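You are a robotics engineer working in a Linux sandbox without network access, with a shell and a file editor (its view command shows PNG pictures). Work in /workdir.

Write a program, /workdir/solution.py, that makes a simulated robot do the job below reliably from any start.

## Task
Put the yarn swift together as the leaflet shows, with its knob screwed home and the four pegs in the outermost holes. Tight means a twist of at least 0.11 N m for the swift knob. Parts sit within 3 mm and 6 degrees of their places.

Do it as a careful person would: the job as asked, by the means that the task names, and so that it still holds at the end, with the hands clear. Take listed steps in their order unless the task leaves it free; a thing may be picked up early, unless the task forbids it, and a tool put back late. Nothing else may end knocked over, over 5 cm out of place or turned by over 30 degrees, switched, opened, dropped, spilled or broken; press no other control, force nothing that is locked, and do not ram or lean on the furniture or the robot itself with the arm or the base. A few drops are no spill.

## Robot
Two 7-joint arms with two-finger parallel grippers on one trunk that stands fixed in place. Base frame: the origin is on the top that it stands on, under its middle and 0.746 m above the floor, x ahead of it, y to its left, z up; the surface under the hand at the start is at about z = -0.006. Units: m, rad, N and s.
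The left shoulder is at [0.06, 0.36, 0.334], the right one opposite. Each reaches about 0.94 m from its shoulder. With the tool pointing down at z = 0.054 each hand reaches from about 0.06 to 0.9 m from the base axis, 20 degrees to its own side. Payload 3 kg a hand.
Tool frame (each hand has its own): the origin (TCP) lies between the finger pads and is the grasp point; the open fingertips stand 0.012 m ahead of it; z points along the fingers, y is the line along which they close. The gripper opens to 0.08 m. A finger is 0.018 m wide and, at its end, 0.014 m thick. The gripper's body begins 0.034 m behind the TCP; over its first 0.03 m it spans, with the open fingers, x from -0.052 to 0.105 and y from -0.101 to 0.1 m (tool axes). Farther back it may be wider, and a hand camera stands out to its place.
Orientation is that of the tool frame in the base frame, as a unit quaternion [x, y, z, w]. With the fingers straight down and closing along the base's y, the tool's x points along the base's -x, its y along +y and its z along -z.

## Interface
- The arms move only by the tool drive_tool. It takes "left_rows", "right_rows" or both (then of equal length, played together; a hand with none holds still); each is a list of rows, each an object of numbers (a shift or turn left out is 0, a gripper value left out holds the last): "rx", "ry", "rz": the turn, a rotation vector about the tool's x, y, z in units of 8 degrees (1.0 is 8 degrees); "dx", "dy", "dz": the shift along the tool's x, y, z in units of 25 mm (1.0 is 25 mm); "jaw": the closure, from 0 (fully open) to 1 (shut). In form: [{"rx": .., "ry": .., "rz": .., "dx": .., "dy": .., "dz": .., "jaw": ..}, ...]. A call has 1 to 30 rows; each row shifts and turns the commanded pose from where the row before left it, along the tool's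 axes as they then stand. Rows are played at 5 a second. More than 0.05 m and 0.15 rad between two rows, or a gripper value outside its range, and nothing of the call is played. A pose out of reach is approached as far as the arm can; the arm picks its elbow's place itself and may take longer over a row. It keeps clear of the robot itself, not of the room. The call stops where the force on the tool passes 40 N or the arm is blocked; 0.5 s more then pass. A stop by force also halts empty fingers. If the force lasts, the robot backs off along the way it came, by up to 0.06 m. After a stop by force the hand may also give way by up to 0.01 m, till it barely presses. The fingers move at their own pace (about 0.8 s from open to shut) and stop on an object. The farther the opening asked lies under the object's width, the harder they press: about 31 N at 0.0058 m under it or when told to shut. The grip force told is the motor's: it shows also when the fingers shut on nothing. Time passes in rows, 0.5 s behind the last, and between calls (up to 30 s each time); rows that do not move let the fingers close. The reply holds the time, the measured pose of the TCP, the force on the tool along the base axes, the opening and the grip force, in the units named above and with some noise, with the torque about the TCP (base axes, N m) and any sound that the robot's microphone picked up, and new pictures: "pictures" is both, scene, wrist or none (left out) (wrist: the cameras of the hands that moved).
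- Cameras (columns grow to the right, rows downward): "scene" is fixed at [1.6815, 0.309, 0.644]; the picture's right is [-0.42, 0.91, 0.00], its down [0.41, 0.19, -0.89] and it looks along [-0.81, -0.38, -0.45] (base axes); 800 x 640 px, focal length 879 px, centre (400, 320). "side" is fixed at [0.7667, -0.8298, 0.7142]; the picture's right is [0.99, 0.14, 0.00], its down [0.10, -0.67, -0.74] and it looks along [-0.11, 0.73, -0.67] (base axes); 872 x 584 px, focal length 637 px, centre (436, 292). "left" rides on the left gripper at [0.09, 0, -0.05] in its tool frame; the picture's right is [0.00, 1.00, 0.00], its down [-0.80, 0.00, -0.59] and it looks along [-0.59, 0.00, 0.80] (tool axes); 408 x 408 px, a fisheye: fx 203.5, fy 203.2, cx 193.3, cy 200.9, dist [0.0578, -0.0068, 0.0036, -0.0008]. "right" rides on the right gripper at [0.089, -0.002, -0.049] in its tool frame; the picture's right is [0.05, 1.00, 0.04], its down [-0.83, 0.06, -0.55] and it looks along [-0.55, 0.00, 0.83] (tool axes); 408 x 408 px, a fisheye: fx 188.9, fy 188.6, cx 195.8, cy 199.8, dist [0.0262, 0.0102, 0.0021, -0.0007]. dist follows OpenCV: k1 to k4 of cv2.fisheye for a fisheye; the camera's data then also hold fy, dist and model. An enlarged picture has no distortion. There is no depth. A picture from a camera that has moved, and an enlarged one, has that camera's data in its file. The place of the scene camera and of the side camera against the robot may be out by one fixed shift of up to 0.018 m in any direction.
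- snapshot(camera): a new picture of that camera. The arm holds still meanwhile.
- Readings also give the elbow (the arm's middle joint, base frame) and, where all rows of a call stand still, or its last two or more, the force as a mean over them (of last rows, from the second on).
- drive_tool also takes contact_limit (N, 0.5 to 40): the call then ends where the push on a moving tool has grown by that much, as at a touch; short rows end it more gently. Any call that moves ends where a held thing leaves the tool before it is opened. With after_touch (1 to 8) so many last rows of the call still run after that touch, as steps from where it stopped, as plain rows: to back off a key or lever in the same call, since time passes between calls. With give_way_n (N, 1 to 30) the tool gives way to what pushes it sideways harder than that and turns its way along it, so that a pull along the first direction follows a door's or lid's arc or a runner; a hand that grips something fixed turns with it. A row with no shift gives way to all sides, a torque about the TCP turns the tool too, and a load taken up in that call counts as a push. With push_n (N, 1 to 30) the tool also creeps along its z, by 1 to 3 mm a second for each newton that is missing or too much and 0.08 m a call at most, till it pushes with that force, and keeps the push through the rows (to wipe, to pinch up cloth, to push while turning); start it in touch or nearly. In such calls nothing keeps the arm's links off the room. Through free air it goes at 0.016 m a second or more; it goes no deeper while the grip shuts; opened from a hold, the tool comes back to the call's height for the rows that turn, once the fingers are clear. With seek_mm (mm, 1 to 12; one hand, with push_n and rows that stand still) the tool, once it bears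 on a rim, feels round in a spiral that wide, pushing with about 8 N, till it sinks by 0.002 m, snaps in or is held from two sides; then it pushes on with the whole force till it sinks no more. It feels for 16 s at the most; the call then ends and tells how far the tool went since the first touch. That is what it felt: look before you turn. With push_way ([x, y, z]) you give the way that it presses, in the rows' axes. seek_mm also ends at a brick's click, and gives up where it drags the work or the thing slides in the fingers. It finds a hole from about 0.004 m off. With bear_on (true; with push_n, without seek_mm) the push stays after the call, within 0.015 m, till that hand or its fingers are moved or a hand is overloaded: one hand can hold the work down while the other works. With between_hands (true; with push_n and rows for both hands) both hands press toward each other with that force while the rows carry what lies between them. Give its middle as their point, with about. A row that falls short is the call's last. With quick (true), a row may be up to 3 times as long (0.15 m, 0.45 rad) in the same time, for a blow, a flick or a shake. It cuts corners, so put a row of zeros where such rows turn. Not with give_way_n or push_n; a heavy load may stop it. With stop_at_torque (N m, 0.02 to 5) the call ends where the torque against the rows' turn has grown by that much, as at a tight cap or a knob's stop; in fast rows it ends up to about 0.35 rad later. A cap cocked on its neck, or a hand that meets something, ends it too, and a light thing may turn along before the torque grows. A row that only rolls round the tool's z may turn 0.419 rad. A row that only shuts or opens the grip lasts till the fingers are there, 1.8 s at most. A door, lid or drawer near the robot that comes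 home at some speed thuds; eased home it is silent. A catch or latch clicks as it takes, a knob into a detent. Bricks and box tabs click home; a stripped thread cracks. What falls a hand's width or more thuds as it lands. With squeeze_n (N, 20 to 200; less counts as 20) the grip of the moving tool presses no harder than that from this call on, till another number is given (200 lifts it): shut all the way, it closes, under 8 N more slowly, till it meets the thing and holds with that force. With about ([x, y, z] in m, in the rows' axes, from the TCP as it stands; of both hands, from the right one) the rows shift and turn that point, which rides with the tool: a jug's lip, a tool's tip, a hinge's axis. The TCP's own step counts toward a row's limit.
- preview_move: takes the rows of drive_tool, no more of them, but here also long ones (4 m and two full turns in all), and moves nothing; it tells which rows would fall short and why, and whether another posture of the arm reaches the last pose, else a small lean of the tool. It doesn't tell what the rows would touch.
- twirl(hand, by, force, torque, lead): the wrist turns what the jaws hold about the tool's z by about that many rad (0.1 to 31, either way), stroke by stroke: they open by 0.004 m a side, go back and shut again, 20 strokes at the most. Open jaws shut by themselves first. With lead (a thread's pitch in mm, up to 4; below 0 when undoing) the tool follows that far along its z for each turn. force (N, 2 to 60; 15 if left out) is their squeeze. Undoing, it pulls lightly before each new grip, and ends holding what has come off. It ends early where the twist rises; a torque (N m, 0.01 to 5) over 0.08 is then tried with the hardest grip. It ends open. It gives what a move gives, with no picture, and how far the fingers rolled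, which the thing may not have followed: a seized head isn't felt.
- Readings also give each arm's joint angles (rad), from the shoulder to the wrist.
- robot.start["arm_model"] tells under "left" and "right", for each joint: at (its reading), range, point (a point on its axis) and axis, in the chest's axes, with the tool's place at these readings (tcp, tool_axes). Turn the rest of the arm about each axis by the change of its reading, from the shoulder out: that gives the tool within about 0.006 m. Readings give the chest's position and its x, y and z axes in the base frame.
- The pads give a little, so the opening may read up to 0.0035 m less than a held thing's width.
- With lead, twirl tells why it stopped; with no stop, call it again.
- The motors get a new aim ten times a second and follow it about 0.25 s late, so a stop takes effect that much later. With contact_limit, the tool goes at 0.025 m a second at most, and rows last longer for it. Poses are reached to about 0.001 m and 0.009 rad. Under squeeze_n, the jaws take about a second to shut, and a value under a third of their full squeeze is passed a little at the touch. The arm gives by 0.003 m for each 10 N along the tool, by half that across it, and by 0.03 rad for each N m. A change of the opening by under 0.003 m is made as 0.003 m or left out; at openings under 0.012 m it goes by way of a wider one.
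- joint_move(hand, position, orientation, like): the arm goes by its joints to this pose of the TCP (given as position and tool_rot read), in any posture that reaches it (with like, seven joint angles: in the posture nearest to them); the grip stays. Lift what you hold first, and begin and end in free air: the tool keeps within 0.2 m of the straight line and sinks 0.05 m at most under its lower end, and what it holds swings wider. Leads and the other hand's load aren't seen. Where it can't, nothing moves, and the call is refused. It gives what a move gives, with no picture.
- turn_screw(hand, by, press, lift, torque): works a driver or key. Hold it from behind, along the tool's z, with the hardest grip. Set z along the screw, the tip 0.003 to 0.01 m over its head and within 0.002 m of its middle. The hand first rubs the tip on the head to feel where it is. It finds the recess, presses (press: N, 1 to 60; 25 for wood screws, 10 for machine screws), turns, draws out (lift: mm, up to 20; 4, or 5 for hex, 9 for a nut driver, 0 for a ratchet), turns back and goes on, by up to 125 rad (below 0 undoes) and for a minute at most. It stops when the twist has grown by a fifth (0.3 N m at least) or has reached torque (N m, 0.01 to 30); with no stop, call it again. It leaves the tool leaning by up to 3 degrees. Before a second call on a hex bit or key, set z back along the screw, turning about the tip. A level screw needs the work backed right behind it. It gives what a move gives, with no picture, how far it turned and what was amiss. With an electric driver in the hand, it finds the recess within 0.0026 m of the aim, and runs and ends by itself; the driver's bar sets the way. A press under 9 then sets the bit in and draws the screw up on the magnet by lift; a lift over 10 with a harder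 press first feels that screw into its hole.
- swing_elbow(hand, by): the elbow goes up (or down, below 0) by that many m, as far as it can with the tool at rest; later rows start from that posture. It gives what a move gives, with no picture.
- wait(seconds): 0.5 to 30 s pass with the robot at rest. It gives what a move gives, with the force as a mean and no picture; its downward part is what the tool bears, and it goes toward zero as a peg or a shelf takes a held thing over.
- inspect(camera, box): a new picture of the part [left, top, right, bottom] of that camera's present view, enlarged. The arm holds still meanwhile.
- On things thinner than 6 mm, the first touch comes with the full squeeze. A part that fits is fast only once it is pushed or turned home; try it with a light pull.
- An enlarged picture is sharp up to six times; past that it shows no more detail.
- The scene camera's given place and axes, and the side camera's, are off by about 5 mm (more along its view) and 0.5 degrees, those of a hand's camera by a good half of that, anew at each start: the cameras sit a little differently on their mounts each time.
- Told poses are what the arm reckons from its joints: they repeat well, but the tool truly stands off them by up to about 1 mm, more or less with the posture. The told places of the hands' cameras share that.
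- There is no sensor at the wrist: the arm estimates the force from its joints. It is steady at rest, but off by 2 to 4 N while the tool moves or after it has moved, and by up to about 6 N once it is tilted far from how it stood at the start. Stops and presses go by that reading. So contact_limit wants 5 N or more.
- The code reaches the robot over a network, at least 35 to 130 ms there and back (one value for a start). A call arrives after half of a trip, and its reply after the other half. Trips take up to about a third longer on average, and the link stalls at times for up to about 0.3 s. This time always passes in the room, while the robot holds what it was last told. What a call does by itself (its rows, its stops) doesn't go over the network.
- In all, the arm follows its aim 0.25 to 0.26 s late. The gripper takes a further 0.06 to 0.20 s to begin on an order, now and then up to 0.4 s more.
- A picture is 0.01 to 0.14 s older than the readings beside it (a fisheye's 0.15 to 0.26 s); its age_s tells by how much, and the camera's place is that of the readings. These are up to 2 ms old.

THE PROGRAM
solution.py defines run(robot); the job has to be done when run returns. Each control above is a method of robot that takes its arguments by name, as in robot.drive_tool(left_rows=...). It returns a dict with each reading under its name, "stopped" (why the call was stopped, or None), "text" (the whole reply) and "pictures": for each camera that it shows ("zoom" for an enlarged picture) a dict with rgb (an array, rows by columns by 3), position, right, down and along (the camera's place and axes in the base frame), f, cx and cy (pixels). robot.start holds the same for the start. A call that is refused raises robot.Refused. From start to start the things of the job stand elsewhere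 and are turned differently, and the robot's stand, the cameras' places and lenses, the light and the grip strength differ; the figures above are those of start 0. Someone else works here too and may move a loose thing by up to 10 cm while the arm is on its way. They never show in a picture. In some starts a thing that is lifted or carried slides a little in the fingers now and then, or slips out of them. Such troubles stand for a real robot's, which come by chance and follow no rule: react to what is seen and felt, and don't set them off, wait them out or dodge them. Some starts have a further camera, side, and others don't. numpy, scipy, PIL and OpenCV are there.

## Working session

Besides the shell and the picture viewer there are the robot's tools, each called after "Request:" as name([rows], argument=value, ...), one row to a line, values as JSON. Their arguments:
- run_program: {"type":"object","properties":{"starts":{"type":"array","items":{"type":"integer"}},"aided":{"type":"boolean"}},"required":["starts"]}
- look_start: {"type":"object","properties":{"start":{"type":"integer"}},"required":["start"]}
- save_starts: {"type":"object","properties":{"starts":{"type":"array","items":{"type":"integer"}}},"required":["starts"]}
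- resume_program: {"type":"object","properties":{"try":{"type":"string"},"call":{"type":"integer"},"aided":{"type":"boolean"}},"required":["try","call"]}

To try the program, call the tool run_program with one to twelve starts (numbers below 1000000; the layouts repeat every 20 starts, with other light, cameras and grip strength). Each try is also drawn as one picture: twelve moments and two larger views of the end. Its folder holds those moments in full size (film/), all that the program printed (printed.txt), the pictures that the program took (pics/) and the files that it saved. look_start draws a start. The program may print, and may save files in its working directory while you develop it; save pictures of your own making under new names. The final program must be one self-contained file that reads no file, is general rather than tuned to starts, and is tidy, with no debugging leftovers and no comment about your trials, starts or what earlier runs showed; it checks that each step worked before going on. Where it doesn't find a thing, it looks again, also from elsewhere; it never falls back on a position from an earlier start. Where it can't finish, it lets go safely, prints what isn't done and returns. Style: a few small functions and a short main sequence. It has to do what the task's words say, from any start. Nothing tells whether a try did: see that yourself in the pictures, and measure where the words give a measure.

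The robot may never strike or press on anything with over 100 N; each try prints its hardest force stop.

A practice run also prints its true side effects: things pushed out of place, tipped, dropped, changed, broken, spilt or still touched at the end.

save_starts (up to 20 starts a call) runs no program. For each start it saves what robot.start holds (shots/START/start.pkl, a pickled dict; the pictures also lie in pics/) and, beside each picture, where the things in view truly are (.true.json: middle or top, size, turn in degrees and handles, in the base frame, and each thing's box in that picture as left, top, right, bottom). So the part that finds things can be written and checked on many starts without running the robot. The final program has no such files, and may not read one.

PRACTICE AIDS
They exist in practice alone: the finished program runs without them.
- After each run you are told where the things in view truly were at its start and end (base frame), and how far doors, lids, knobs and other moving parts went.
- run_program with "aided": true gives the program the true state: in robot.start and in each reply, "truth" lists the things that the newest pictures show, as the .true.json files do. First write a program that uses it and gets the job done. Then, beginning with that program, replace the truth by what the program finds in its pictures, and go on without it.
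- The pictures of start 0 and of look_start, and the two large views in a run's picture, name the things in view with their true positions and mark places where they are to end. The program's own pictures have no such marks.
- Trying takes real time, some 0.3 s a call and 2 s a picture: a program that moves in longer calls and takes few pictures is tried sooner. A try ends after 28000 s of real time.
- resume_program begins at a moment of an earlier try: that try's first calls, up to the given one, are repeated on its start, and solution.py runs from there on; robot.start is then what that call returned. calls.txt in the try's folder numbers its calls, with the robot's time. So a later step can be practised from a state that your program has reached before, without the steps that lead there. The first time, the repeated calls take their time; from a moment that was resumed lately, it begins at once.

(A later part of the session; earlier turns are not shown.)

```bash
cd /workdir && grep . runs/015_start16/printed.txt | grep -v -e ' jump ' -e '^left_' -e chest -e elbow -e joint | awk '/^== cross/,/^== spacer/ {print; next} /^== knob/,0 {print; next} /^==|end|False/ {print}' | cut -c1-420
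```

```text
== cross foot 2.289250323805661 left [67. -0. 18.]
  t46.8 gap 47.3 -> 47.0 grip 0.0 F [-1.3  0.9 -0.2] 
  t47.5 drive left True [ 450. -145.   69.] d [-0.15 -0.39  0.13] r [-0.14  0.15 -0.09] F [-0.7  1.1  0.3] gap 47.0  
  t50.1 drive left True [ 450. -145.   19.] d [ 0.45 -0.19  0.43] r [-0.14  0.15 -0.09] F [-0.9  0.3 -0.1] gap 47.0  
  t51.6 gap 0.0 -> 34.2 grip 26.6 F [-1.1  0.7 -0.6] 
  t54.1 drive left True [ 450. -145.  129.] d [-0.15  0.31 -0.17] r [ 0.1   0.25 -0.09] F [-0.9  0.8 -1.2] gap 34.2  
  #1 measure True 0.97 cross foot [ 655.5 -102.1  121.2] tilt [-0.  -0.3] yaw 143.6 d [-0.13  0.    0.5 ] r [ 0.34 -0.15 -0.01]
  #2 measure True 0.90 spindle foot [ 630.3 -139.6    0.2] tilt [0.1 0.1] yaw 53.9 d [ 1.31 -1.09  0.07] r [-0.   0.   0.2]
  t60.2 drive left True [ 576. -100.  123.] d [ 0.24  0.1  -0.41] r [ 0.09  0.03 -0.24] F [ 0.5  0.4 -0.9] gap 34.2  
  t61.6 drive left True [ 576. -100.  106.] d [-0.36 -0.1  -0.01] r [-0.05 -0.05 -0.24] F [-0.5  0.4 -1.2] gap 34.2  
  t62.3 drive left True [ 576. -100.  106.] d [-0.57 -0.18  0.08] r [-0.07 -0.02 -0.2 ] F [-0.4  0.4 -1.2] gap 34.2  
  t63.1 drive left True [ 576. -100.  106.] d [-0.87 -0.28 -0.02] r [-0.07 -0.02 -0.2 ] F [-0.5  0.4 -1.1] gap 34.2  
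  t63.9 drive left True [ 577. -100.  106.] d [ 0.07  0.12 -0.42] r [-0.07 -0.02 -0.2 ] F [ 0.1  0.3 -1.1] gap 34.2  
  t64.6 drive left True [ 576. -100.  106.] d [ 0.41  0.27 -0.32] r [-0.07 -0.02 -0.2 ] F [-0.2  0.3 -1. ] gap 34.2  
  t65.4 drive left True [ 576. -101.  106.] d [-0.49  0.2   0.18] r [-0.07 -0.02 -0.2 ] F [-0.6  0.9 -0.9] gap 34.2  
  t67.3 drive left True [ 576. -101.   98.] d [ 0.73 -0.68  3.78] r [-0.54 -0.71 -0.2 ] F [-2.7  2.2  5. ] gap 34.2  
  #3 measure True 0.97 cross foot [ 630.7 -141.3   86.7] tilt [-1.3  1.5] yaw 143.6 d [-0.11 -0.38  1.34] r [-0.99 -0.78 -0.16]
  t69.5 drive left True [ 576. -101.  101.] d [ 0.29 -0.31  0.78] r [-0.32 -0.42 -0.09] F [-0.8  1.1  2.8] gap 34.2  
  #4 measure True 0.95 spindle foot [ 630.5 -138.9    0.8] tilt [0.1 0.1] yaw 53.7 d [0.27 0.75 0.53] r [ 0.   -0.01 -0.2 ]
  t71.8 drive left True [576. -99. 107.] d [-0.28  0.19 -0.43] r [ 0.33 -0.1  -0.13] F [-2.4 -0.4 -1.1] gap 34.2  
  t73.7 drive left True [576. -99.  99.] d [-0.42  0.32 -0.72] r [ 0.2  -0.09 -0.1 ] F [-1.4  0.6 -0.6] gap 34.2  
  #5 measure True 0.96 cross foot [ 629.6 -139.2   80.9] tilt [ 0.  -0.1] yaw 143.6 d [-0.58 -0.46 -0.02] r [-0.    0.13 -0.04]
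  #6 measure True 0.95 spindle foot [ 630.6 -138.9    0.8] tilt [0.1 0.1] yaw 53.8 d [ 0.04 -0.02  0.09] r [ 0.   -0.    0.01]
  t79.9 drive left False [ 576. -100.   33.] d [-0.16  0.51  5.  ] r [ 0.21  0.1  -0.15] F [ 0.   0.5 -0.7] gap 34.2 stopped in row 14 (left hand): the force on the tool changed by as much as was asked; the commanded pose now lies on the row's line, as far along as the tool got 
  t80.7 drive left True [576. -99.  38.] d [ 0.11 -0.39 -0.4 ] r [-0.03 -0.11  0.11] F [ 0.7  0.3 -1. ] gap 34.2  
  t82.2 drive left False [576. -99.  30.] d [-0.02 -0.56  6.71] r [-0.33 -0.26  0.  ] F [-0.3  1.   0.4] gap 34.2 stopped in row 5 (left hand): the force on the tool changed by as much as was asked; the commanded pose now lies on the row's line, as far along as the tool got 
  #7 measure True 0.92 cross foot [ 631.3 -140.7   26.6] tilt [-5.1  3.7] yaw 143.5 d [ 1.07 -1.14  7.46] r [-3.55 -5.01 -0.09]
  t84.3 drive left True [ 576. -100.   40.] d [ 0.1  0.2 -0.3] r [ 0.14  0.07 -0.  ] F [ 0.   0.3 -0.9] gap 34.2  
  #8 measure True 0.87 spindle foot [ 630.5 -139.5    1.3] tilt [0. 0.] yaw 53.7 d [-0.11 -0.62  0.47] r [ 0.02 -0.02 -0.04]
  t86.7 drive left False [ 576. -100.   33.] d [-0.36  0.02  4.45] r [-2.02 -2.98 -0.  ] F [-1.   1.1 -0.4] gap 34.2 stopped in row 2 (left hand): the force on the tool changed by as much as was asked; the commanded pose now lies on the row's line, as far along as the tool got 
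  t87.4 drive left True [ 576. -100.   38.] d [-0.12  0.01  0.3 ] r [0.32 0.62 0.  ] F [-1.2  1.3  1. ] gap 34.2  
  t88.7 drive left False [ 576. -100.   30.] d [-0.22  0.14  8.11] r [ 0.03  0.48 -0.14] F [-1.7  1.1  0.9] gap 34.2 stopped in row 3 (left hand): the force on the tool changed by as much as was asked; the commanded pose now lies on the row's line, as far along as the tool got 
  #9 measure True 0.94 cross foot [ 630.7 -140.6   26.2] tilt [-3.8  2.8] yaw 143.5 d [ 0.06 -0.41  2.04] r [-0.75 -1.39 -0.02]
  t90.8 drive left True [ 576. -100.   41.] d [0.1 0.  0.1] r [ 0.14  0.07 -0.  ] F [-0.6  0.1 -1.5] gap 34.2  
  #10 measure True 0.85 spindle foot [ 630.5 -139.6    1.3] tilt [0. 0.] yaw 53.5 d [ 0.02 -0.08 -0.01] r [ 0.   -0.   -0.26]
  t93.2 drive left False [ 577. -100.   34.] d [ 0.09 -0.23  4.64] r [-1.25 -2.31 -0.02] F [-1.3  1.2  0. ] gap 34.2 stopped in row 2 (left hand): the force on the tool changed by as much as was asked; the commanded pose now lies on the row's line, as far along as the tool got 
  t95.1 drive left True [ 577. -100.   30.] d [-0.2  0.3  0.4] r [-0.07  0.51  0.02] F [-0.4  0.7 -1.8] gap 34.2  
  #11 measure True 0.93 cross foot [ 630.8 -140.5   18.2] tilt [-3.3  2.7] yaw 143.4 d [ 0.07 -0.77  2.31] r [-1.31 -1.57 -0.05]
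  t97.2 drive left True [ 577. -100.   33.] d [-0.24  0.39  0.55] r [-0.07  0.51  0.02] F [ 0.3  0.5 -1. ] gap 34.2  
  #12 measure True 0.89 spindle foot [ 630.3 -140.     1.3] tilt [0. 0.] yaw 53.3 d [-0.23 -0.39  0.04] r [-0.   -0.   -0.14]
  t99.3 drive left True [ 577. -100.   33.] d [0.5  0.55 0.46] r [-0.15  0.5   0.31] F [-1.   0.9 -0.5] gap 34.2  
  t100.0 drive left True [ 576. -100.   33.] d [0.47 0.77 0.34] r [-0.03  0.56  0.32] F [-0.5  1.4 -0.7] gap 34.2  
  t100.8 drive left True [ 576. -101.   33.] d [0.33 1.03 0.14] r [-0.03  0.56  0.32] F [-1.   1.3 -1.2] gap 34.2  
  t101.6 drive left True [ 576. -101.   33.] d [0.11 0.43 0.05] r [0.1  0.63 0.21] F [-2.1  1.8 -2.1] gap 34.2  
  t102.3 drive left True [ 577. -101.   33.] d [0.16 0.27 0.19] r [0.1  0.63 0.21] F [-2.1  1.7 -2. ] gap 34.2  
  t103.1 drive left True [ 577. -100.   33.] d [0.18 0.03 0.17] r [0.1  0.63 0.21] F [-2.2  1.7 -1.9] gap 34.2  
  t104.6 drive left False [ 577. -100.   25.] d [0.14 0.02 6.15] r [-0.12  0.35  0.21] F [-1.5  1.8 -1.2] gap 34.2 stopped in row 5 (left hand): the force on the tool changed by as much as was asked; the commanded pose now lies on the row's line, as far along as the tool got 
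  #13 measure True 0.93 cross foot [ 629.7 -140.5   13.9] tilt [0.4 0.2] yaw 143.4 d [-0.77 -0.44  0.03] r [-0.05 -0.03 -0.06]
  t106.7 drive left True [ 577. -100.   34.] d [-0.5  0.3  0.1] r [ 0. -0. -0.] F [-1.5  1.6 -1. ] gap 34.2  
  #14 measure True 0.89 spindle foot [ 630.3 -140.5    1.8] tilt [0. 0.] yaw 53.6 d [ 0.04 -0.53  0.47] r [0.01 0.01 0.24]
  t108.8 drive left True [ 576. -100.   33.] d [0.18 0.2  1.06] r [ 0.05  0.29 -0.1 ] F [-1.   1.5  0.4] gap 34.2  
  t110.8 drive left True [ 576. -100.   25.] d [-0.36  0.1   0.15] r [ 0.2   0.38 -0.07] F [-1.5  0.7 -0.5] gap 34.2  
  #15 measure True 0.91 cross foot [ 629.  -139.9    6.9] tilt [ 0.5 -0.2] yaw 143.4 d [-0.62 -0.3  -0.17] r [ 0.02  0.1  -0.05]
  t113.3 drive left False [ 576. -100.   19.] d [-0.63  0.17  2.05] r [ 0.35  0.45 -0.07] F [-0.2  1.7 -1.2] gap 34.2 stopped in row 2 (left hand): the force on the tool changed by as much as was asked; the commanded pose now lies on the row's line, as far along as the tool got 
  t115.4 gap 46.2 -> 46.4 grip 0.0 F [-0.5  1.7 -0.5] 
  t117.5 drive left True [ 576. -100.  142.] d [-0.5   0.4  -0.77] r [-0.22 -0.29  0.  ] F [-1.9  0.8 -0.3] gap 46.4  
  #16 measure True 0.95 cross foot [ 629.1 -139.6    1.5] tilt [ 0.2 -0. ] yaw 143.5 d [-0.19 -0.16 -2.09] r [-0.05 -0.32  0.04]
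   end d [-1.19  0.86 -0.34] r [ 0.06  0.14 -0.08]
  #17 measure True 0.90 spacer [ 420.3 -448.6    1. ] tilt [-0. -0.] yaw -137.0 d [ 0.35  0.36 -0.92] r [ 0.05 -0.05  0.  ]
== spacer 2.585047940286504 right [ 0.  0. 41.]
  t153.0 drive right False [ 628. -139.   64.] d [-0.    0.15  0.34] r [0.09 0.11 0.21] F [-0.5  1.7  1.9] gap 37.1 stopped in row 18 (right hand): the force on the tool changed by as much as was asked; the commanded pose now lies on the row's line, as far along as the tool got 
   end d [-0.47  0.25  0.36] r [ 0.04 -0.03  0.15]
== lower arm 1.683748956855988 right [-48.   0.  15.]
   end d [-0.04 -0.31  0.08] r [ 0.03  0.09 -0.07]
== upper arm 4.144005235823351 right [-48.   0.  15.]
   end d [-0.2  -0.39  0.07] r [-0.27 -0.02  0.21]
== ring 4.75809037098635 right [ 0.  0. 15.]
   end d [0.34 0.24 0.39] r [ 0.23 -0.16  0.07]
== knob 1.7358839373069224 right [ 0.  0. 17.]
  t273.9 gap 44.4 -> 44.5 grip 0.1 F [-1.  -0.7 -0.6] 
  t275.1 drive right True [ 816. -160.   68.] d [ 0.03 -0.16 -0.34] r [-0.1   0.11 -0.03] F [0.5 0.6 1. ] gap 44.5  
  t277.7 drive right True [ 816. -160.   18.] d [ 0.33 -0.15  0.46] r [-0.1   0.11 -0.03] F [0.5 0.2 0.8] gap 44.5  
  t278.8 gap 0.0 -> 31.4 grip 27.1 F [0.6 0.2 0.9] 
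  t281.4 drive right True [ 816. -160.  128.] d [-0.27  0.25 -0.44] r [-0.1   0.11 -0.03] F [0.7 1.4 1.4] gap 31.4  
  #43 measure True 0.84 knob [ 628.1 -139.9  131.8] tilt [0.1 0.2] yaw -37.0 d [-0.11 -0.02 -0.27] r [-0.18  0.01 -0.12]
  #44 measure True 0.87 spindle foot [ 627.5 -139.6    0.7] tilt [0.2 0.1] yaw 53.6 d [-0.32  0.29  0.17] r [0.04 0.06 0.33]
  t288.3 drive right True [ 628. -139.  135.] d [-0.04 -0.06 -0.07] r [-0.17 -0.03 -0.18] F [-1.5  0.  -1.5] gap 31.4  
  t289.7 drive right True [ 628. -139.  118.] d [ 0.16 -0.36 -0.37] r [-0.17 -0.03 -0.18] F [-0.8  0.8  1.9] gap 31.4  
  t290.6 drive right True [ 628. -139.  118.] d [-0.11  0.39 -0.28] r [-0.16  0.02 -0.15] F [-1.2 -0.5  1.1] gap 31.4  
  t291.4 drive right True [ 628. -140.  118.] d [-0.17 -0.3  -0.58] r [-0.04  0.05 -0.15] F [-0.9 -1.4  1. ] gap 31.4  
  t292.1 drive right True [ 628. -139.  118.] d [-0.27 -0.39 -0.48] r [-0.16  0.02 -0.15] F [-0.9 -1.5  0.9] gap 31.4  
  t294.3 drive right False [ 628. -139.  110.] d [ 0.11 -0.58  3.82] r [-0.16  0.02 -0.15] F [-1.8  0.9  0.5] gap 31.4 stopped in row 7 (right hand): the force on the tool changed by as much as was asked; the commanded pose now lies on the row's line, as far along as the tool got 
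  #45 measure True 0.83 knob [ 628.  -139.8   95.9] tilt [0.1 0.1] yaw -36.5 d [-0.02  0.23 -0.58] r [0.13 0.   0.06]
  t296.6 drive right False [ 628. -140.  104.] d [-0.1  -0.1   9.76] r [ 0. -0. -0.] F [-1.1  0.4  1.9] gap 31.4 stopped in row 2 (right hand): the force on the tool changed by as much as was asked; the commanded pose now lies on the row's line, as far along as the tool got 
  #46 measure True 0.85 knob [ 627.9 -140.    95.8] tilt [0.3 0.1] yaw -36.4 d [-0.02  0.19 -0.63] r [0.07 0.12 0.05]
   knob d [ 0.13 -0.41  9.13] r [-0.01  0.1  -0.08]
time_s: 362.0
right_position: [0.6272, -0.14, 0.1105]
right_tool_rot: [0.805, 0.593, 0.004, 0.002]
right_wrist_force: [-1.2, 0.3, 1.3]
right_mean force: [-1.23, 0.23, 1.27]
right_moment: [-0.13, -0.25, -0.02]
right_finger_gap: 0.0486
right_grasp_force: 0.0
fingers rolled: 17.977
strokes: 7 [{'name': 'swift knob', 'centre': [0.627, -0.14, 0.104], 'size': [0.032, 0.032, 0.022], 'yaw': 29.0, 'tilt': 0, 'foot_top_z': [0.093, 0.115]}]
time_s: 424.5
right_position: [0.6274, -0.1395, 0.1079]
right_tool_rot: [0.805, 0.593, -0.001, 0.002]
right_wrist_force: [-0.5, 0.0, 0.1]
right_mean force: [-0.39, -0.22, 0.23]
right_moment: [0.0, -0.21, -0.01]
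right_finger_gap: 0.0483
right_grasp_force: 0.1
fingers rolled: 15.708
strokes: 6 [{'name': 'swift knob', 'centre': [0.627, -0.14, 0.101], 'size': [0.032, 0.032, 0.022], 'yaw': -150.0, 'tilt': 0, 'foot_top_z': [0.09, 0.112]}]
time_s: 480.9
right_position: [0.6275, -0.14, 0.1062]
right_tool_rot: [-0.517, 0.856, -0.003, 0.003]
right_wrist_force: [-0.1, -1.1, 0.3]
right_mean force: [-0.24, -0.93, 0.23]
right_moment: [-0.06, -0.17, -0.03]
right_finger_gap: 0.049
right_grasp_force: 0.2
fingers rolled: 9.495
strokes: 6
stopped: the twist at the wrist rose to the torque asked for [{'name': 'swift knob', 'centre': [0.627, -0.141, 0.1], 'size': [0.032, 0.032, 0.022], 'yaw': 27.0, 'tilt': 0, 'foot_top_z': [0.089, 0.11]}]
  t483.1 gap 61.0 -> 61.1 grip 0.0 F [-0.2 -1.1  0.1] 
  t484.5 drive right True [ 627. -140.  166.] d [-0.8 -0.3  0.2] r [ 0.  0. -0.] F [0.3 0.  0.8] gap 61.1  
  #47 measure True 0.91 knob [ 626.9 -141.4   88. ] tilt [-0. -0.] yaw 11.7 d [-0.76 -1.03 -1.2 ] r [0.27 0.4  9.55]
   end d [-0.92 -1.88  1.27] r [ 0.15 -0.16 48.09]
  #48 measure True 0.86 peg [679.7  60.7   2.1] tilt [0.1 0. ] yaw 140.0 d [-0.29  0.67 -1.25] r [-0.05  0.13  0.  ]
== peg 1.190633509089828 right [ 0.  0. 68.]
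  t492.2 gap 26.3 -> 25.9 grip 0.1 F [ 1.4  0.6 -0.1] 
  t492.9 drive right True [680.  62. 118.] d [0.65 0.22 0.34] r [-0.15 -0.03 -0.07] F [-2.1  0.  -0.6] gap 25.9  
  t495.5 drive right True [680.  62.  68.] d [-0.11 -0.08 -0.26] r [-0.22  0.06 -0.07] F [-0.6  0.2  0.9] gap 25.9  
  t496.6 gap 0.0 -> 13.1 grip 27.2 F [-0.6  0.3  1.2] 
  t499.2 drive right True [680.  62. 178.] d [-0.01  0.12  0.54] r [-0.14  0.13 -0.07] F [-1.2  0.  -1.3] gap 13.1  
  #49 measure True 0.87 peg [ 540.7 -254.3  116.9] tilt [0.6 0.2] yaw 68.3 d [-1.12 -0.17  2.5 ] r [-0.11  0.28 -0.  ]
  #50 measure False 0.04 lower arm [ 639.8 -136.8   62.1] tilt [0.2 0.1] yaw -130.8 d [12.14  2.52  0.3 ] r [-0.03 -0.01 -3.91]
Traceback (most recent call last):
  File "solution.py", line 1242, in run
    put(bench,part,seat)
    ~~~^^^^^^^^^^^^^^^^^
  File "solution.py", line 1220, in put
    take(part,plan); seat=carry(bench,hand,seat); lower(bench,hand,seat)
                          ~~~~~^^^^^^^^^^^^^^^^^
  File "solution.py", line 1137, in carry
    raise Trouble("the swift is not where it was")
<run_path>.Trouble: the swift is not where it was
```

```bash
cd /workdir && grep -n twirl runs/015_start16/calls.txt; python -c "
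import pickle;s=pickle.load(open('shots/16/start.pkl','rb'));print(s['arm_model']['right']['range'],s['arm_model']['right']['axis'][6],list(s))"
cat > solution.py <<'EOF'
import numpy as np
def run(robot):
    def rep(tag,r):
        T={t['name']:t for t in robot.snapshot(camera='scene')['truth']}
        k,f=T.get('swift knob',{}),T['spindle foot']
        print(tag,r['time_s'],r['right_position'],'j7',r['right_joint angles'][6],'F',r['right_wrist_force'],'M',r['right_moment'],'gap',r['right_finger_gap'],r['right_grasp_force'],'| knob',k.get('yaw'),k.get('foot_top_z'),'foot',f['yaw'],f['centre'],'|',(r['stopped'] or '')[:90],{k:v for k,v in r.items() if not k.startswith(('left','right','chest','time','text','pict','truth','stopp'))})
    r=robot.twirl(hand='right',by=20,lead=1.2); rep('twirl',r)
    j=r['right_joint angles'][6]
    n=10; r=robot.drive_tool(right_rows=[{'rz':(-1.5-j)/n/np.radians(8)}]*n); rep('back',r)
    r=robot.drive_tool(right_rows=[{'jaw':1}]); rep('grip',r)
    r=robot.drive_tool(right_rows=[{}]*8,push_n=12); rep('push',r)
    for i in range(24):
        r=robot.drive_tool(right_rows=[{'rz':1/8}]*3+[{}]*2,push_n=12); rep(f'turn {i}',r)
        if abs(r['right_moment'][2])>0.9: break
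    r=robot.drive_tool(right_rows=[{'jaw':0.4}]); rep('open',r)
    print('\n'*3000)
EOF
```

```text
294:294 362.0 s twirl
295:295 424.5 s twirl
296:296 480.9 s twirl
[[-2.86234, 2.86234], [-1.72788, 1.72788], [-2.86234, 2.86234], [0.10472, 3.03687], [-2.86234, 2.86234], [-0.57596, 3.12414], [-3.64774, 2.07694]] [-0.0005, 0.0001, -1.0] ['stopped', 'text', 'time_s', 'left_position', 'left_tool_rot', 'left_wrist_force', 'left_moment', 'left_finger_gap', 'left_grasp_force', 'left_joint angles', 'left_elbow', 'right_position', 'right_tool_rot', 'right_wrist_force', 'right_moment', 'right_finger_gap', 'right_grasp_force', 'right_joint angles', 'right_elbow', 'chest position', 'chest axes', 'pictures', 'arm_model']
```

Request:
resume_program(try="015_start16", call=295, aided=true)

```text
start 16: the program ran to its end; ended at 540 s after 58 calls; force stops 0; side effects: the hand isn't clear of swift ring; picture: runs/016_start16/film.png
truly, at the start (base frame, m): cross foot middle [0.458, -0.211, 0.013], turned 97.0 degrees; turned spacer middle [0.42, -0.449, 0.021], turned -137.0 degrees; swift arm middle [0.66, -0.298, 0.01], turned -148.0 degrees; swift arm middle [0.845, -0.06, 0.01], turned 49.0 degrees; nylon ring middle [0.428, -0.366, 0.006], turned -58.0 degrees; skein peg middle [0.68, 0.06, 0.05], turned 140.0 degrees; skein peg middle [0.684, 0.104, 0.048], turned -96.0 degrees; skein peg middle [0.731, 0.129, 0.05], turned 50.0 degrees; skein peg middle [0.756, 0.164, 0.05], turned 54.0 degrees; swift knob middle [0.816, -0.16, 0.013], turned 131.0 degrees; spindle foot middle [0.629, -0.138, 0.05], turned 54.0 degrees; green project board middle [0.656, -0.158, 0.007], turned 54.0 degrees; yarn swift leaflet middle [0.306, 0.004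, 0.127], turned 56.0 degrees
truly, at the end (base frame, m): cross foot middle [0.63, -0.14, 0.013], turned -5.0 degrees; turned spacer middle [0.63, -0.14, 0.044], turned 112.0 degrees; swift arm middle [0.63, -0.14, 0.071], turned 81.0 degrees; swift arm middle [0.63, -0.14, 0.071], turned -9.0 degrees; nylon ring middle [0.629, -0.141, 0.084], turned -158.0 degrees; skein peg middle [0.68, 0.06, 0.05], turned 140.0 degrees; skein peg middle [0.684, 0.104, 0.048], turned -96.0 degrees; skein peg middle [0.731, 0.13, 0.05], turned 50.0 degrees; skein peg middle [0.756, 0.164, 0.05], turned 54.0 degrees; swift knob middle [0.63, -0.14, 0.1], turned -78.0 degrees; spindle foot middle [0.63, -0.14, 0.05], turned -96.0 degrees; green project board middle [0.656, -0.158, 0.007], turned 54.0 degrees; yarn swift leaflet middle [0.306, 0.004, 0.127], turned 56.0 degrees; teal t-shirt middle [0.428, 0.48, 0.022], its own corners (two of the hem, then the upper outer ends) [[0.469, 0.428, -0.004], [0.497, 0.515, -0.004], [0.488, 0.555, -0.005], [0.416, 0.387, -0.005]], the middle of its top edge [0.361, 0.555, -0.004], 20% lying open
```

```bash
cd /workdir && d=$(ls -d runs/* | tail -1); echo $d; grep . $d/printed.txt | cut -c1-330
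```

```text
runs/016_start16
twirl 491.8 [0.628, -0.1404, 0.1065] j7 0.12 F [-0.1, 1.0, 0.7] M [-0.02, -0.21, -0.12] gap 0.0486 0.0 | knob -77.0 [0.089, 0.11] foot -96.0 [0.629, -0.141, 0.05] |  {'fingers rolled': 11.432, 'strokes': 7}
back 494.6 [0.6279, -0.1407, 0.1062] j7 -1.337 F [0.7, -0.9, -0.4] M [0.04, 0.07, 0.06] gap 0.0486 0.1 | knob -77.0 [0.089, 0.11] foot -96.0 [0.629, -0.141, 0.05] |  {}
grip 496.3 [0.6281, -0.1401, 0.1065] j7 -1.335 F [0.7, -1.0, -0.4] M [0.05, 0.07, 0.06] gap 0.0314 27.1 | knob -77.0 [0.089, 0.111] foot -96.0 [0.629, -0.141, 0.05] |  {}
push 498.6 [0.6288, -0.1402, 0.1063] j7 -1.33 F [0.2, 1.7, 10.6] M [-0.37, 0.2, -0.06] gap 0.0314 26.4 | knob -77.0 [0.089, 0.11] foot -96.0 [0.629, -0.141, 0.05] |  {}
turn 0 500.2 [0.629, -0.1403, 0.1056] j7 -1.292 F [-2.0, 0.1, 10.8] M [-0.13, 0.0, 0.09] gap 0.031 26.9 | knob -77.0 [0.089, 0.11] foot -96.0 [0.629, -0.141, 0.05] |  {}
turn 1 501.9 [0.6289, -0.1401, 0.1046] j7 -1.244 F [-3.2, -1.9, 11.7] M [-0.04, -0.19, 0.21] gap 0.031 26.9 | knob -77.0 [0.089, 0.11] foot -96.0 [0.629, -0.141, 0.05] |  {}
turn 2 503.5 [0.6289, -0.1401, 0.1041] j7 -1.204 F [-3.4, -2.2, 12.4] M [0.01, -0.07, 0.53] gap 0.0307 27.1 | knob -77.0 [0.089, 0.11] foot -96.0 [0.629, -0.141, 0.05] |  {}
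turn 3 505.1 [0.6289, -0.14, 0.104] j7 -1.155 F [-3.0, -0.5, 10.6] M [-0.26, 0.0, 0.42] gap 0.031 26.6 | knob -77.0 [0.089, 0.11] foot -96.0 [0.629, -0.141, 0.05] |  {}
turn 4 506.8 [0.629, -0.1402, 0.1039] j7 -1.117 F [-3.0, -1.9, 11.4] M [0.05, 0.01, 0.37] gap 0.031 27.0 | knob -77.0 [0.089, 0.11] foot -96.0 [0.629, -0.141, 0.05] |  {}
turn 5 508.4 [0.629, -0.1404, 0.1039] j7 -1.068 F [-2.3, -3.0, 13.1] M [-0.09, 0.06, 0.38] gap 0.0314 26.8 | knob -77.0 [0.089, 0.11] foot -96.0 [0.629, -0.141, 0.05] |  {}
turn 6 510.1 [0.629, -0.1408, 0.1041] j7 -1.014 F [0.1, -0.6, 10.2] M [-0.32, 0.15, 0.34] gap 0.0317 27.3 | knob -77.0 [0.089, 0.11] foot -96.0 [0.629, -0.141, 0.05] |  {}
turn 7 511.7 [0.629, -0.1407, 0.1041] j7 -0.969 F [-2.8, -3.0, 11.4] M [-0.19, -0.04, 0.23] gap 0.0317 26.9 | knob -77.0 [0.089, 0.11] foot -96.0 [0.629, -0.141, 0.05] |  {}
turn 8 513.4 [0.6291, -0.1403, 0.1041] j7 -0.92 F [-2.1, -0.8, 11.3] M [-0.18, -0.06, 0.26] gap 0.0317 26.9 | knob -77.0 [0.089, 0.11] foot -96.0 [0.629, -0.141, 0.05] |  {}
turn 9 515.0 [0.6291, -0.1407, 0.1041] j7 -0.873 F [-1.8, -2.0, 10.5] M [0.0, 0.09, 0.19] gap 0.0317 27.1 | knob -77.0 [0.089, 0.11] foot -96.0 [0.629, -0.141, 0.05] |  {}
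turn 10 516.6 [0.629, -0.1408, 0.1041] j7 -0.824 F [-2.6, -1.4, 9.9] M [-0.3, 0.09, 0.03] gap 0.0314 26.8 | knob -77.0 [0.089, 0.11] foot -96.0 [0.629, -0.14, 0.05] |  {}
turn 11 518.3 [0.6293, -0.1402, 0.1038] j7 -0.782 F [-2.7, -2.5, 13.2] M [-0.16, -0.03, 0.16] gap 0.0314 26.8 | knob -77.0 [0.089, 0.11] foot -96.0 [0.629, -0.14, 0.05] |  {}
turn 12 519.9 [0.6294, -0.1399, 0.1038] j7 -0.731 F [-2.9, 2.6, 12.0] M [-0.46, 0.01, 0.03] gap 0.031 27.2 | knob -77.0 [0.089, 0.11] foot -96.0 [0.629, -0.14, 0.05] |  {}
turn 13 521.6 [0.6296, -0.1394, 0.1035] j7 -0.675 F [-1.1, 1.7, 11.7] M [-0.5, -0.28, 0.01] gap 0.031 27.2 | knob -77.0 [0.089, 0.11] foot -96.0 [0.629, -0.14, 0.05] |  {}
turn 14 523.2 [0.6297, -0.1392, 0.1033] j7 -0.634 F [0.4, 2.3, 11.8] M [-0.32, -0.12, 0.1] gap 0.0307 27.0 | knob -78.0 [0.089, 0.11] foot -96.0 [0.629, -0.14, 0.05] |  {}
turn 15 524.9 [0.6296, -0.1394, 0.1029] j7 -0.595 F [-1.2, 1.6, 13.4] M [-0.18, -0.07, 0.24] gap 0.031 26.8 | knob -78.0 [0.089, 0.11] foot -96.0 [0.629, -0.14, 0.05] |  {}
turn 16 526.5 [0.6298, -0.1396, 0.1015] j7 -0.539 F [0.0, 1.2, 11.8] M [-0.17, -0.02, 0.36] gap 0.031 26.9 | knob -78.0 [0.089, 0.11] foot -96.0 [0.629, -0.14, 0.05] |  {}
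turn 17 528.2 [0.6296, -0.14, 0.1012] j7 -0.503 F [-2.0, -1.1, 13.5] M [0.01, 0.1, 0.46] gap 0.0314 27.4 | knob -78.0 [0.089, 0.11] foot -96.0 [0.629, -0.14, 0.05] |  {}
turn 18 529.8 [0.6293, -0.1402, 0.1012] j7 -0.457 F [-1.7, -2.5, 12.3] M [0.11, 0.13, 0.38] gap 0.0314 27.3 | knob -78.0 [0.088, 0.11] foot -96.0 [0.629, -0.14, 0.05] |  {}
turn 19 531.5 [0.6293, -0.1402, 0.1012] j7 -0.408 F [-2.7, -0.8, 12.9] M [0.0, 0.05, 0.31] gap 0.0317 26.9 | knob -78.0 [0.088, 0.11] foot -96.0 [0.629, -0.14, 0.05] |  {}
turn 20 533.1 [0.6294, -0.14, 0.1012] j7 -0.358 F [-2.1, -0.6, 13.1] M [-0.01, 0.34, 0.16] gap 0.0317 26.6 | knob -78.0 [0.088, 0.11] foot -96.0 [0.63, -0.14, 0.05] |  {}
turn 21 534.8 [0.6293, -0.1401, 0.1012] j7 -0.307 F [-2.1, -0.6, 11.9] M [0.0, 0.15, 0.19] gap 0.0317 26.9 | knob -78.0 [0.088, 0.11] foot -96.0 [0.63, -0.14, 0.05] |  {}
turn 22 536.4 [0.6293, -0.1402, 0.1012] j7 -0.258 F [-2.4, 0.3, 12.0] M [0.01, -0.01, 0.07] gap 0.0314 27.4 | knob -78.0 [0.088, 0.111] foot -96.0 [0.63, -0.14, 0.05] |  {}
turn 23 538.0 [0.6292, -0.1402, 0.1012] j7 -0.218 F [-0.9, -2.6, 10.8] M [0.03, -0.04, 0.21] gap 0.0314 27.3 | knob -78.0 [0.089, 0.11] foot -96.0 [0.63, -0.14, 0.05] |  {}
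open 539.5 [0.629, -0.1402, 0.1011] j7 -0.218 F [0.5, 1.0, 0.0] M [-0.25, -0.17, 0.02] gap 0.0483 0.0 | knob -78.0 [0.089, 0.11] foot -96.0 [0.63, -0.14, 0.05] |  {}
```

```bash
cd /workdir && cat > solution.py <<'EOF'
import numpy as np
def run(robot):
    def rep(tag,r):
        TT=robot.snapshot(camera='scene')['truth']; T={t['name']:t for t in TT}
        k,f=T.get('swift knob',{}),T['spindle foot']
        print(tag,r['time_s'],r['right_position'],'j7',r['right_joint angles'][6],'F',r['right_wrist_force'],'M',r['right_moment'],'gap',r['right_finger_gap'],r['right_grasp_force'],'| knob',k.get('yaw'),k.get('foot_top_z'),'foot',f['yaw'],f['centre'],'arm',T['swift arm']['yaw'],'|',(r['stopped'] or '')[:90],{k:v for k,v in r.items() if not k.startswith(('left','right','chest','time','text','pict','truth','stopp'))})
    for i in range(7):
        r=robot.twirl(hand='right',by=7.5,lead=1.2,force=5,torque=0.06); rep('twirl',r)
    for rnd in range(2):
        j=r['right_joint angles'][6]
        n=10; r=robot.drive_tool(right_rows=[{'rz':(-1.5-j+0.26*rnd)/n/np.radians(8)}]*n); rep('back',r)
        r=robot.drive_tool(right_rows=[{'jaw':1}]); rep('grip',r)
        r=robot.drive_tool(right_rows=[{}]*8,push_n=8); rep('push',r)
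        for i in range(4):
            r=robot.drive_tool(right_rows=[{'rz':0.5/8}]*30,push_n=8,stop_at_torque=0.2); rep(f'turn {i}',r)
            if r['stopped']: break
        print(r['text'])
        r=robot.wait(seconds=0.5); rep('wait',r)
        r=robot.drive_tool(right_rows=[{'jaw':0.4}]); rep('open',r)
    print('\n'*3000)
EOF
```

```text
(no output)
```

Request:
resume_program(try="015_start16", call=293, aided=true)

```text
start 16: the program ran to its end; ended at 579 s after 38 calls; force stops 0; side effects: the hand isn't clear of swift knob; picture: runs/017_start16/film.png
truly, at the start (base frame, m): cross foot middle [0.458, -0.211, 0.013], turned 97.0 degrees; turned spacer middle [0.42, -0.449, 0.021], turned -137.0 degrees; swift arm middle [0.66, -0.298, 0.01], turned -148.0 degrees; swift arm middle [0.845, -0.06, 0.01], turned 49.0 degrees; nylon ring middle [0.428, -0.366, 0.006], turned -58.0 degrees; skein peg middle [0.68, 0.06, 0.05], turned 140.0 degrees; skein peg middle [0.684, 0.104, 0.048], turned -96.0 degrees; skein peg middle [0.731, 0.129, 0.05], turned 50.0 degrees; skein peg middle [0.756, 0.164, 0.05], turned 54.0 degrees; swift knob middle [0.816, -0.16, 0.013], turned 131.0 degrees; spindle foot middle [0.629, -0.138, 0.05], turned 54.0 degrees; green project board middle [0.656, -0.158, 0.007], turned 54.0 degrees; yarn swift leaflet middle [0.306, 0.004, 0.127], turned 56.0 degrees
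truly, at the end (base frame, m): cross foot middle [0.629, -0.141, 0.013], turned 143.0 degrees; turned spacer middle [0.628, -0.141, 0.044], turned -99.0 degrees; swift arm middle [0.628, -0.141, 0.071], turned -127.0 degrees; swift arm middle [0.628, -0.142, 0.071], turned 143.0 degrees; nylon ring middle [0.629, -0.141, 0.084], turned -8.0 degrees; skein peg middle [0.68, 0.06, 0.05], turned 140.0 degrees; skein peg middle [0.684, 0.104, 0.048], turned -96.0 degrees; skein peg middle [0.731, 0.129, 0.05], turned 50.0 degrees; skein peg middle [0.756, 0.164, 0.05], turned 54.0 degrees; swift knob middle [0.629, -0.141, 0.1], turned 81.0 degrees; spindle foot middle [0.629, -0.141, 0.05], turned 52.0 degrees; green project board middle [0.656, -0.158, 0.007], turned 54.0 degrees; yarn swift leaflet middle [0.306, 0.004, 0.127], turned 56.0 degrees; teal t-shirt middle [0.428, 0.48, 0.022], its own corners (two of the hem, then the upper outer ends) [[0.469, 0.428, -0.004], [0.497, 0.515, -0.004], [0.488, 0.555, -0.005], [0.416, 0.387, -0.005]], the middle of its top edge [0.361, 0.555, -0.004], 20% lying open
```

```bash
cd /workdir && d=$(ls -d runs/* | tail -1); echo $d; grep . $d/printed.txt | grep -v -e '^left_' -e chest -e '^right_' | cut -c1-360
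```

```text
runs/017_start16
twirl 341.1 [0.6282, -0.1399, 0.1119] j7 1.07 F [-1.9, -0.2, -0.9] M [0.02, -0.21, -0.06] gap 0.0486 0.0 | knob -91.0 [0.095, 0.117] foot 53.0 [0.628, -0.14, 0.05] arm 144.0 |  {'fingers rolled': 7.505, 'strokes': 6}
twirl 376.2 [0.628, -0.1392, 0.1104] j7 2.072 F [-1.8, 1.6, -0.1] M [-0.48, -0.21, -0.25] gap 0.0486 0.0 | knob -160.0 [0.094, 0.116] foot 53.0 [0.628, -0.14, 0.05] arm 144.0 |  {'fingers rolled': 7.505, 'strokes': 3}
twirl 418.5 [0.6278, -0.1403, 0.1083] j7 0.401 F [-0.4, 0.1, -0.4] M [-0.07, -0.03, 0.04] gap 0.0486 0.0 | knob 130.0 [0.092, 0.114] foot 53.0 [0.628, -0.14, 0.05] arm 144.0 |  {'fingers rolled': 7.505, 'strokes': 4}
twirl 471.8 [0.6279, -0.1405, 0.1065] j7 1.51 F [1.0, 0.6, 1.3] M [-0.32, -0.1, 0.06] gap 0.0486 0.0 | knob 61.0 [0.091, 0.113] foot 53.0 [0.628, -0.14, 0.05] arm 143.0 |  {'fingers rolled': 7.505, 'strokes': 7}
twirl 514.2 [0.628, -0.1415, 0.1046] j7 -0.264 F [0.5, -0.4, 1.4] M [-0.17, -0.08, -0.12] gap 0.0486 0.0 | knob -6.0 [0.09, 0.111] foot 52.0 [0.629, -0.141, 0.05] arm 143.0 |  {'fingers rolled': 7.505, 'strokes': 4}
twirl 545.1 [0.6289, -0.141, 0.1034] j7 0.164 F [-0.7, -0.6, 0.4] M [-0.24, -0.21, 0.01] gap 0.0486 0.1 | knob 93.0 [0.089, 0.111] foot 52.0 [0.629, -0.141, 0.05] arm 143.0 | the twist at the wrist rose to the torque asked for {'fingers rolled': 4.485, 'strokes': 4}
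twirl 557.2 [0.6288, -0.141, 0.1031] j7 0.19 F [-1.5, 0.7, 0.8] M [-0.09, -0.38, 0.01] gap 0.049 0.1 | knob 85.0 [0.089, 0.111] foot 52.0 [0.628, -0.141, 0.05] arm 143.0 | the twist at the wrist rose to the torque asked for {'fingers rolled': 0.017, 'strokes': 2}
back 559.9 [0.6289, -0.1411, 0.1033] j7 -1.326 F [0.6, -0.6, 1.3] M [0.08, 0.22, 0.02] gap 0.049 0.1 | knob 85.0 [0.089, 0.111] foot 52.0 [0.628, -0.141, 0.05] arm 143.0 |  {}
grip 561.6 [0.6284, -0.1408, 0.103] j7 -1.321 F [-1.1, 1.3, 0.6] M [-0.09, 0.0, 0.02] gap 0.0317 27.4 | knob 85.0 [0.089, 0.111] foot 52.0 [0.629, -0.141, 0.05] arm 143.0 |  {}
push 563.9 [0.6286, -0.1408, 0.1029] j7 -1.321 F [-4.0, -0.1, 7.0] M [-0.1, 0.07, 0.01] gap 0.0317 27.0 | knob 85.0 [0.089, 0.111] foot 52.0 [0.629, -0.141, 0.05] arm 143.0 |  {}
turn 0 566.5 [0.6285, -0.1408, 0.1029] j7 -1.285 F [-1.9, 2.7, 1.0] M [-0.43, -0.23, -0.02] gap 0.0317 27.3 | knob 82.0 [0.089, 0.111] foot 52.0 [0.629, -0.141, 0.05] arm 143.0 | stopped in row 6 (right hand): the torque grew by the amount asked; the commanded pose is  {}
time_s: 566.5
right joints allow a turn about the tool's z of: [4.189, -2.793]
stopped in row 6 (right hand): the torque grew by the amount asked; the commanded pose is now the measured one
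wait 567.6 [0.6285, -0.1408, 0.1029] j7 -1.285 F [-1.8, 2.1, 0.5] M [-0.42, -0.22, -0.02] gap 0.0317 26.7 | knob 82.0 [0.089, 0.111] foot 52.0 [0.629, -0.141, 0.05] arm 143.0 |  {}
open 568.8 [0.6285, -0.1407, 0.1029] j7 -1.285 F [-1.0, 2.4, 0.3] M [-0.42, -0.23, 0.03] gap 0.0477 0.0 | knob 82.0 [0.089, 0.111] foot 52.0 [0.629, -0.141, 0.05] arm 143.0 |  {}
back 571.5 [0.6285, -0.1411, 0.1025] j7 -1.243 F [-1.3, -0.1, 0.7] M [-0.15, -0.3, 0.04] gap 0.0477 0.0 | knob 82.0 [0.089, 0.111] foot 52.0 [0.629, -0.141, 0.05] arm 143.0 |  {}
grip 572.7 [0.6285, -0.1412, 0.1026] j7 -1.243 F [-1.1, -0.2, 0.8] M [-0.12, -0.3, 0.04] gap 0.0317 27.0 | knob 82.0 [0.089, 0.111] foot 52.0 [0.629, -0.141, 0.05] arm 143.0 |  {}
push 575.1 [0.6287, -0.1411, 0.1025] j7 -1.243 F [-4.1, -1.3, 7.4] M [-0.16, -0.24, 0.04] gap 0.0317 26.9 | knob 82.0 [0.089, 0.11] foot 52.0 [0.629, -0.141, 0.05] arm 143.0 |  {}
turn 0 576.8 [0.6286, -0.1411, 0.1025] j7 -1.223 F [0.4, 0.1, 1.2] M [-0.15, -0.09, 0.1] gap 0.0317 27.2 | knob 81.0 [0.089, 0.111] foot 52.0 [0.629, -0.141, 0.05] arm 143.0 | stopped in row 4 (right hand): the torque grew by the amount asked; the commanded pose is  {}
time_s: 576.8
right joints allow a turn about the tool's z of: [4.014, -2.793]
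stopped in row 4 (right hand): the torque grew by the amount asked; the commanded pose is now the measured one
wait 578.0 [0.6286, -0.1411, 0.1025] j7 -1.223 F [0.5, 0.5, 0.7] M [-0.16, -0.11, 0.11] gap 0.0317 27.2 | knob 81.0 [0.089, 0.111] foot 52.0 [0.629, -0.141, 0.05] arm 143.0 |  {}
open 579.2 [0.6286, -0.1411, 0.1025] j7 -1.223 F [0.9, 0.4, 0.4] M [-0.15, -0.1, 0.09] gap 0.0477 0.1 | knob 81.0 [0.089, 0.111] foot 52.0 [0.629, -0.141, 0.05] arm 143.0 |  {}
```

```bash
cd /workdir && grep -n twirl runs/017_start16/calls.txt; cat > solution.py <<'EOF'
import numpy as np
def run(robot):
    def rep(tag,r,tr=False):
        s=''
        if tr:
            TT=robot.snapshot(camera='scene')['truth']; T={t['name']:t for t in TT}
            k,f=T.get('swift knob',{}),T['spindle foot']; s=f"rel {k['yaw']-f['yaw']} foot {f['yaw']} arm {T['swift arm']['yaw']}"
        print(tag,r['right_position'][2],'j7',r['right_joint angles'][6],'F',r['right_wrist_force'],'M',r['right_moment'],'gap',r['right_finger_gap'],s,(r['stopped'] or '')[:90],[l for l in r['text'].splitlines() if 'sound' in l or 'heard' in l])
    for i in range(9):
        r=robot.drive_tool(right_rows=[{'jaw':1}]); rep('grip',r)
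        r=robot.drive_tool(right_rows=[{}]*6+[{'rz':0.5/8}]*10,push_n=5); rep('turn',r)
        r=robot.wait(seconds=0.5); rep('wait',r); m=r['right_moment'][2]
        r=robot.drive_tool(right_rows=[{'jaw':0.45}]); rep('open',r,True); print('   TWIST',round(m-r['right_moment'][2],2))
    print('\n'*3000)
EOF
```

```text
294:294 341.1 s twirl
296:296 376.2 s twirl
298:298 418.5 s twirl
300:300 471.8 s twirl
302:302 514.2 s twirl
304:304 545.1 s twirl
306:306 557.2 s twirl
```

Request:
resume_program(try="017_start16", call=304, aided=true)

```text
start 16: the program ran to its end; ended at 615 s after 45 calls; force stops 0; side effects: the hand isn't clear of swift knob; picture: runs/018_start16/film.png
truly, at the start (base frame, m): cross foot middle [0.458, -0.211, 0.013], turned 97.0 degrees; turned spacer middle [0.42, -0.449, 0.021], turned -137.0 degrees; swift arm middle [0.66, -0.298, 0.01], turned -148.0 degrees; swift arm middle [0.845, -0.06, 0.01], turned 49.0 degrees; nylon ring middle [0.428, -0.366, 0.006], turned -58.0 degrees; skein peg middle [0.68, 0.06, 0.05], turned 140.0 degrees; skein peg middle [0.684, 0.104, 0.048], turned -96.0 degrees; skein peg middle [0.731, 0.129, 0.05], turned 50.0 degrees; skein peg middle [0.756, 0.164, 0.05], turned 54.0 degrees; swift knob middle [0.816, -0.16, 0.013], turned 131.0 degrees; spindle foot middle [0.629, -0.138, 0.05], turned 54.0 degrees; green project board middle [0.656, -0.158, 0.007], turned 54.0 degrees; yarn swift leaflet middle [0.306, 0.004, 0.127], turned 56.0 degrees
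truly, at the end (base frame, m): cross foot middle [0.63, -0.141, 0.013], turned 142.0 degrees; turned spacer middle [0.629, -0.141, 0.044], turned -100.0 degrees; swift arm middle [0.629, -0.141, 0.071], turned -128.0 degrees; swift arm middle [0.629, -0.141, 0.071], turned 142.0 degrees; nylon ring middle [0.629, -0.141, 0.084], turned -9.0 degrees; skein peg middle [0.68, 0.06, 0.05], turned 140.0 degrees; skein peg middle [0.684, 0.104, 0.048], turned -96.0 degrees; skein peg middle [0.731, 0.129, 0.05], turned 50.0 degrees; skein peg middle [0.756, 0.164, 0.05], turned 54.0 degrees; swift knob middle [0.63, -0.141, 0.1], turned 69.0 degrees; spindle foot middle [0.63, -0.141, 0.05], turned 51.0 degrees; green project board middle [0.656, -0.158, 0.007], turned 54.0 degrees; yarn swift leaflet middle [0.306, 0.004, 0.127], turned 56.0 degrees; teal t-shirt middle [0.428, 0.48, 0.022], its own corners (two of the hem, then the upper outer ends) [[0.469, 0.428, -0.004], [0.497, 0.515, -0.004], [0.488, 0.555, -0.005], [0.416, 0.387, -0.005]], the middle of its top edge [0.361, 0.555, -0.004], 20% lying open
```

```bash
cd /workdir && d=$(ls -d runs/* | tail -1); echo $d; grep . $d/printed.txt | cut -c1-200
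```

```text
runs/018_start16
grip 0.1034 j7 0.166 F [-0.5, -0.7, 0.5] M [-0.25, -0.22, 0.0] gap 0.0314   []
turn 0.1033 j7 0.241 F [-4.3, -2.3, 5.9] M [-0.01, -0.17, 0.01] gap 0.0314   []
wait 0.1033 j7 0.241 F [-4.3, -2.5, 5.9] M [0.0, -0.16, 0.0] gap 0.0314   []
open 0.1032 j7 0.241 F [-2.1, -2.2, 1.6] M [-0.02, -0.2, -0.07] gap 0.0445 rel 37.0 foot 52.0 arm 143.0  []
   TWIST 0.07
grip 0.1033 j7 0.241 F [-2.3, -2.3, 1.7] M [-0.01, -0.22, -0.09] gap 0.0314   []
turn 0.1032 j7 0.314 F [-2.7, -2.3, 6.2] M [-0.15, -0.08, 0.07] gap 0.0314   []
wait 0.1032 j7 0.314 F [-2.4, -2.1, 6.1] M [-0.17, -0.08, 0.06] gap 0.0314   []
open 0.1031 j7 0.314 F [0.2, -0.9, -0.7] M [-0.07, -0.1, -0.07] gap 0.0445 rel 32.0 foot 52.0 arm 143.0  []
   TWIST 0.13
grip 0.1031 j7 0.314 F [0.1, -0.9, -0.6] M [-0.08, -0.11, -0.07] gap 0.0314   []
turn 0.103 j7 0.391 F [-2.2, -0.3, 6.0] M [-0.25, -0.02, 0.12] gap 0.0314   []
wait 0.103 j7 0.393 F [-2.2, -0.1, 5.8] M [-0.28, -0.05, 0.09] gap 0.0314   []
open 0.1029 j7 0.393 F [0.8, 0.5, -0.4] M [-0.24, -0.09, -0.05] gap 0.0445 rel 27.0 foot 52.0 arm 142.0  []
   TWIST 0.14
grip 0.1029 j7 0.393 F [0.8, 1.3, 0.6] M [-0.26, -0.09, -0.09] gap 0.0314   []
turn 0.1029 j7 0.475 F [-1.8, -0.4, 6.2] M [-0.26, 0.03, 0.22] gap 0.0314   []
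wait 0.1029 j7 0.475 F [-1.7, -0.3, 6.2] M [-0.26, 0.03, 0.21] gap 0.0314   []
open 0.1028 j7 0.475 F [0.9, 1.2, -0.7] M [-0.25, -0.02, 0.03] gap 0.0445 rel 22.0 foot 52.0 arm 142.0  []
   TWIST 0.18
grip 0.1028 j7 0.475 F [1.1, 1.1, -0.6] M [-0.24, -0.02, 0.03] gap 0.0314   []
turn 0.1027 j7 0.55 F [-1.4, 0.0, 4.7] M [-0.25, 0.05, 0.39] gap 0.0317   []
wait 0.1027 j7 0.552 F [-1.3, 0.2, 4.7] M [-0.27, 0.05, 0.34] gap 0.0314   []
open 0.1026 j7 0.552 F [0.2, 0.5, -0.2] M [-0.19, 0.03, 0.08] gap 0.0435 rel 19.0 foot 51.0 arm 142.0  []
   TWIST 0.26
grip 0.1027 j7 0.552 F [0.3, 0.9, 0.1] M [-0.2, 0.03, 0.1] gap 0.0317   []
turn 0.1024 j7 0.63 F [-2.2, -2.2, 6.5] M [-0.34, -0.09, 0.24] gap 0.0317   []
wait 0.1024 j7 0.632 F [-2.2, -2.3, 6.6] M [-0.33, -0.08, 0.23] gap 0.0317   []
open 0.1024 j7 0.632 F [-0.2, -0.6, 0.6] M [-0.24, -0.12, 0.0] gap 0.0438 rel 19.0 foot 51.0 arm 142.0  []
   TWIST 0.23
grip 0.1024 j7 0.632 F [-0.2, -0.7, 0.8] M [-0.25, -0.12, 0.0] gap 0.0317   []
turn 0.1021 j7 0.702 F [1.5, 2.4, 3.7] M [-0.39, 0.0, 0.2] gap 0.0317   []
wait 0.1021 j7 0.707 F [-1.7, 1.8, 4.7] M [-0.45, -0.08, 0.14] gap 0.0317   []
open 0.102 j7 0.707 F [0.0, 2.4, 0.6] M [-0.4, -0.14, -0.03] gap 0.0438 rel 19.0 foot 51.0 arm 142.0  []
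   TWIST 0.17
grip 0.102 j7 0.707 F [0.0, 2.3, 0.7] M [-0.39, -0.13, -0.02] gap 0.0317   []
turn 0.1015 j7 0.785 F [-1.1, -1.3, 2.8] M [-0.11, -0.02, -0.01] gap 0.0314   []
wait 0.1015 j7 0.787 F [-1.1, -1.5, 3.2] M [-0.13, -0.02, 0.0] gap 0.0314   []
open 0.1014 j7 0.785 F [1.4, 0.7, -0.7] M [-0.2, 0.08, -0.02] gap 0.0445 rel 19.0 foot 51.0 arm 142.0  []
   TWIST 0.02
grip 0.1015 j7 0.787 F [0.9, 0.5, -0.4] M [-0.15, 0.01, -0.03] gap 0.0314   []
turn 0.1012 j7 0.86 F [-0.7, -2.7, 3.8] M [-0.19, -0.06, 0.14] gap 0.031   []
wait 0.1012 j7 0.86 F [-0.7, -2.7, 3.8] M [-0.19, -0.08, 0.14] gap 0.031   []
open 0.1001 j7 0.871 F [0.1, 0.1, 0.1] M [-0.13, -0.16, 0.12] gap 0.0442 rel 18.0 foot 51.0 arm 142.0  []
   TWIST 0.02
```

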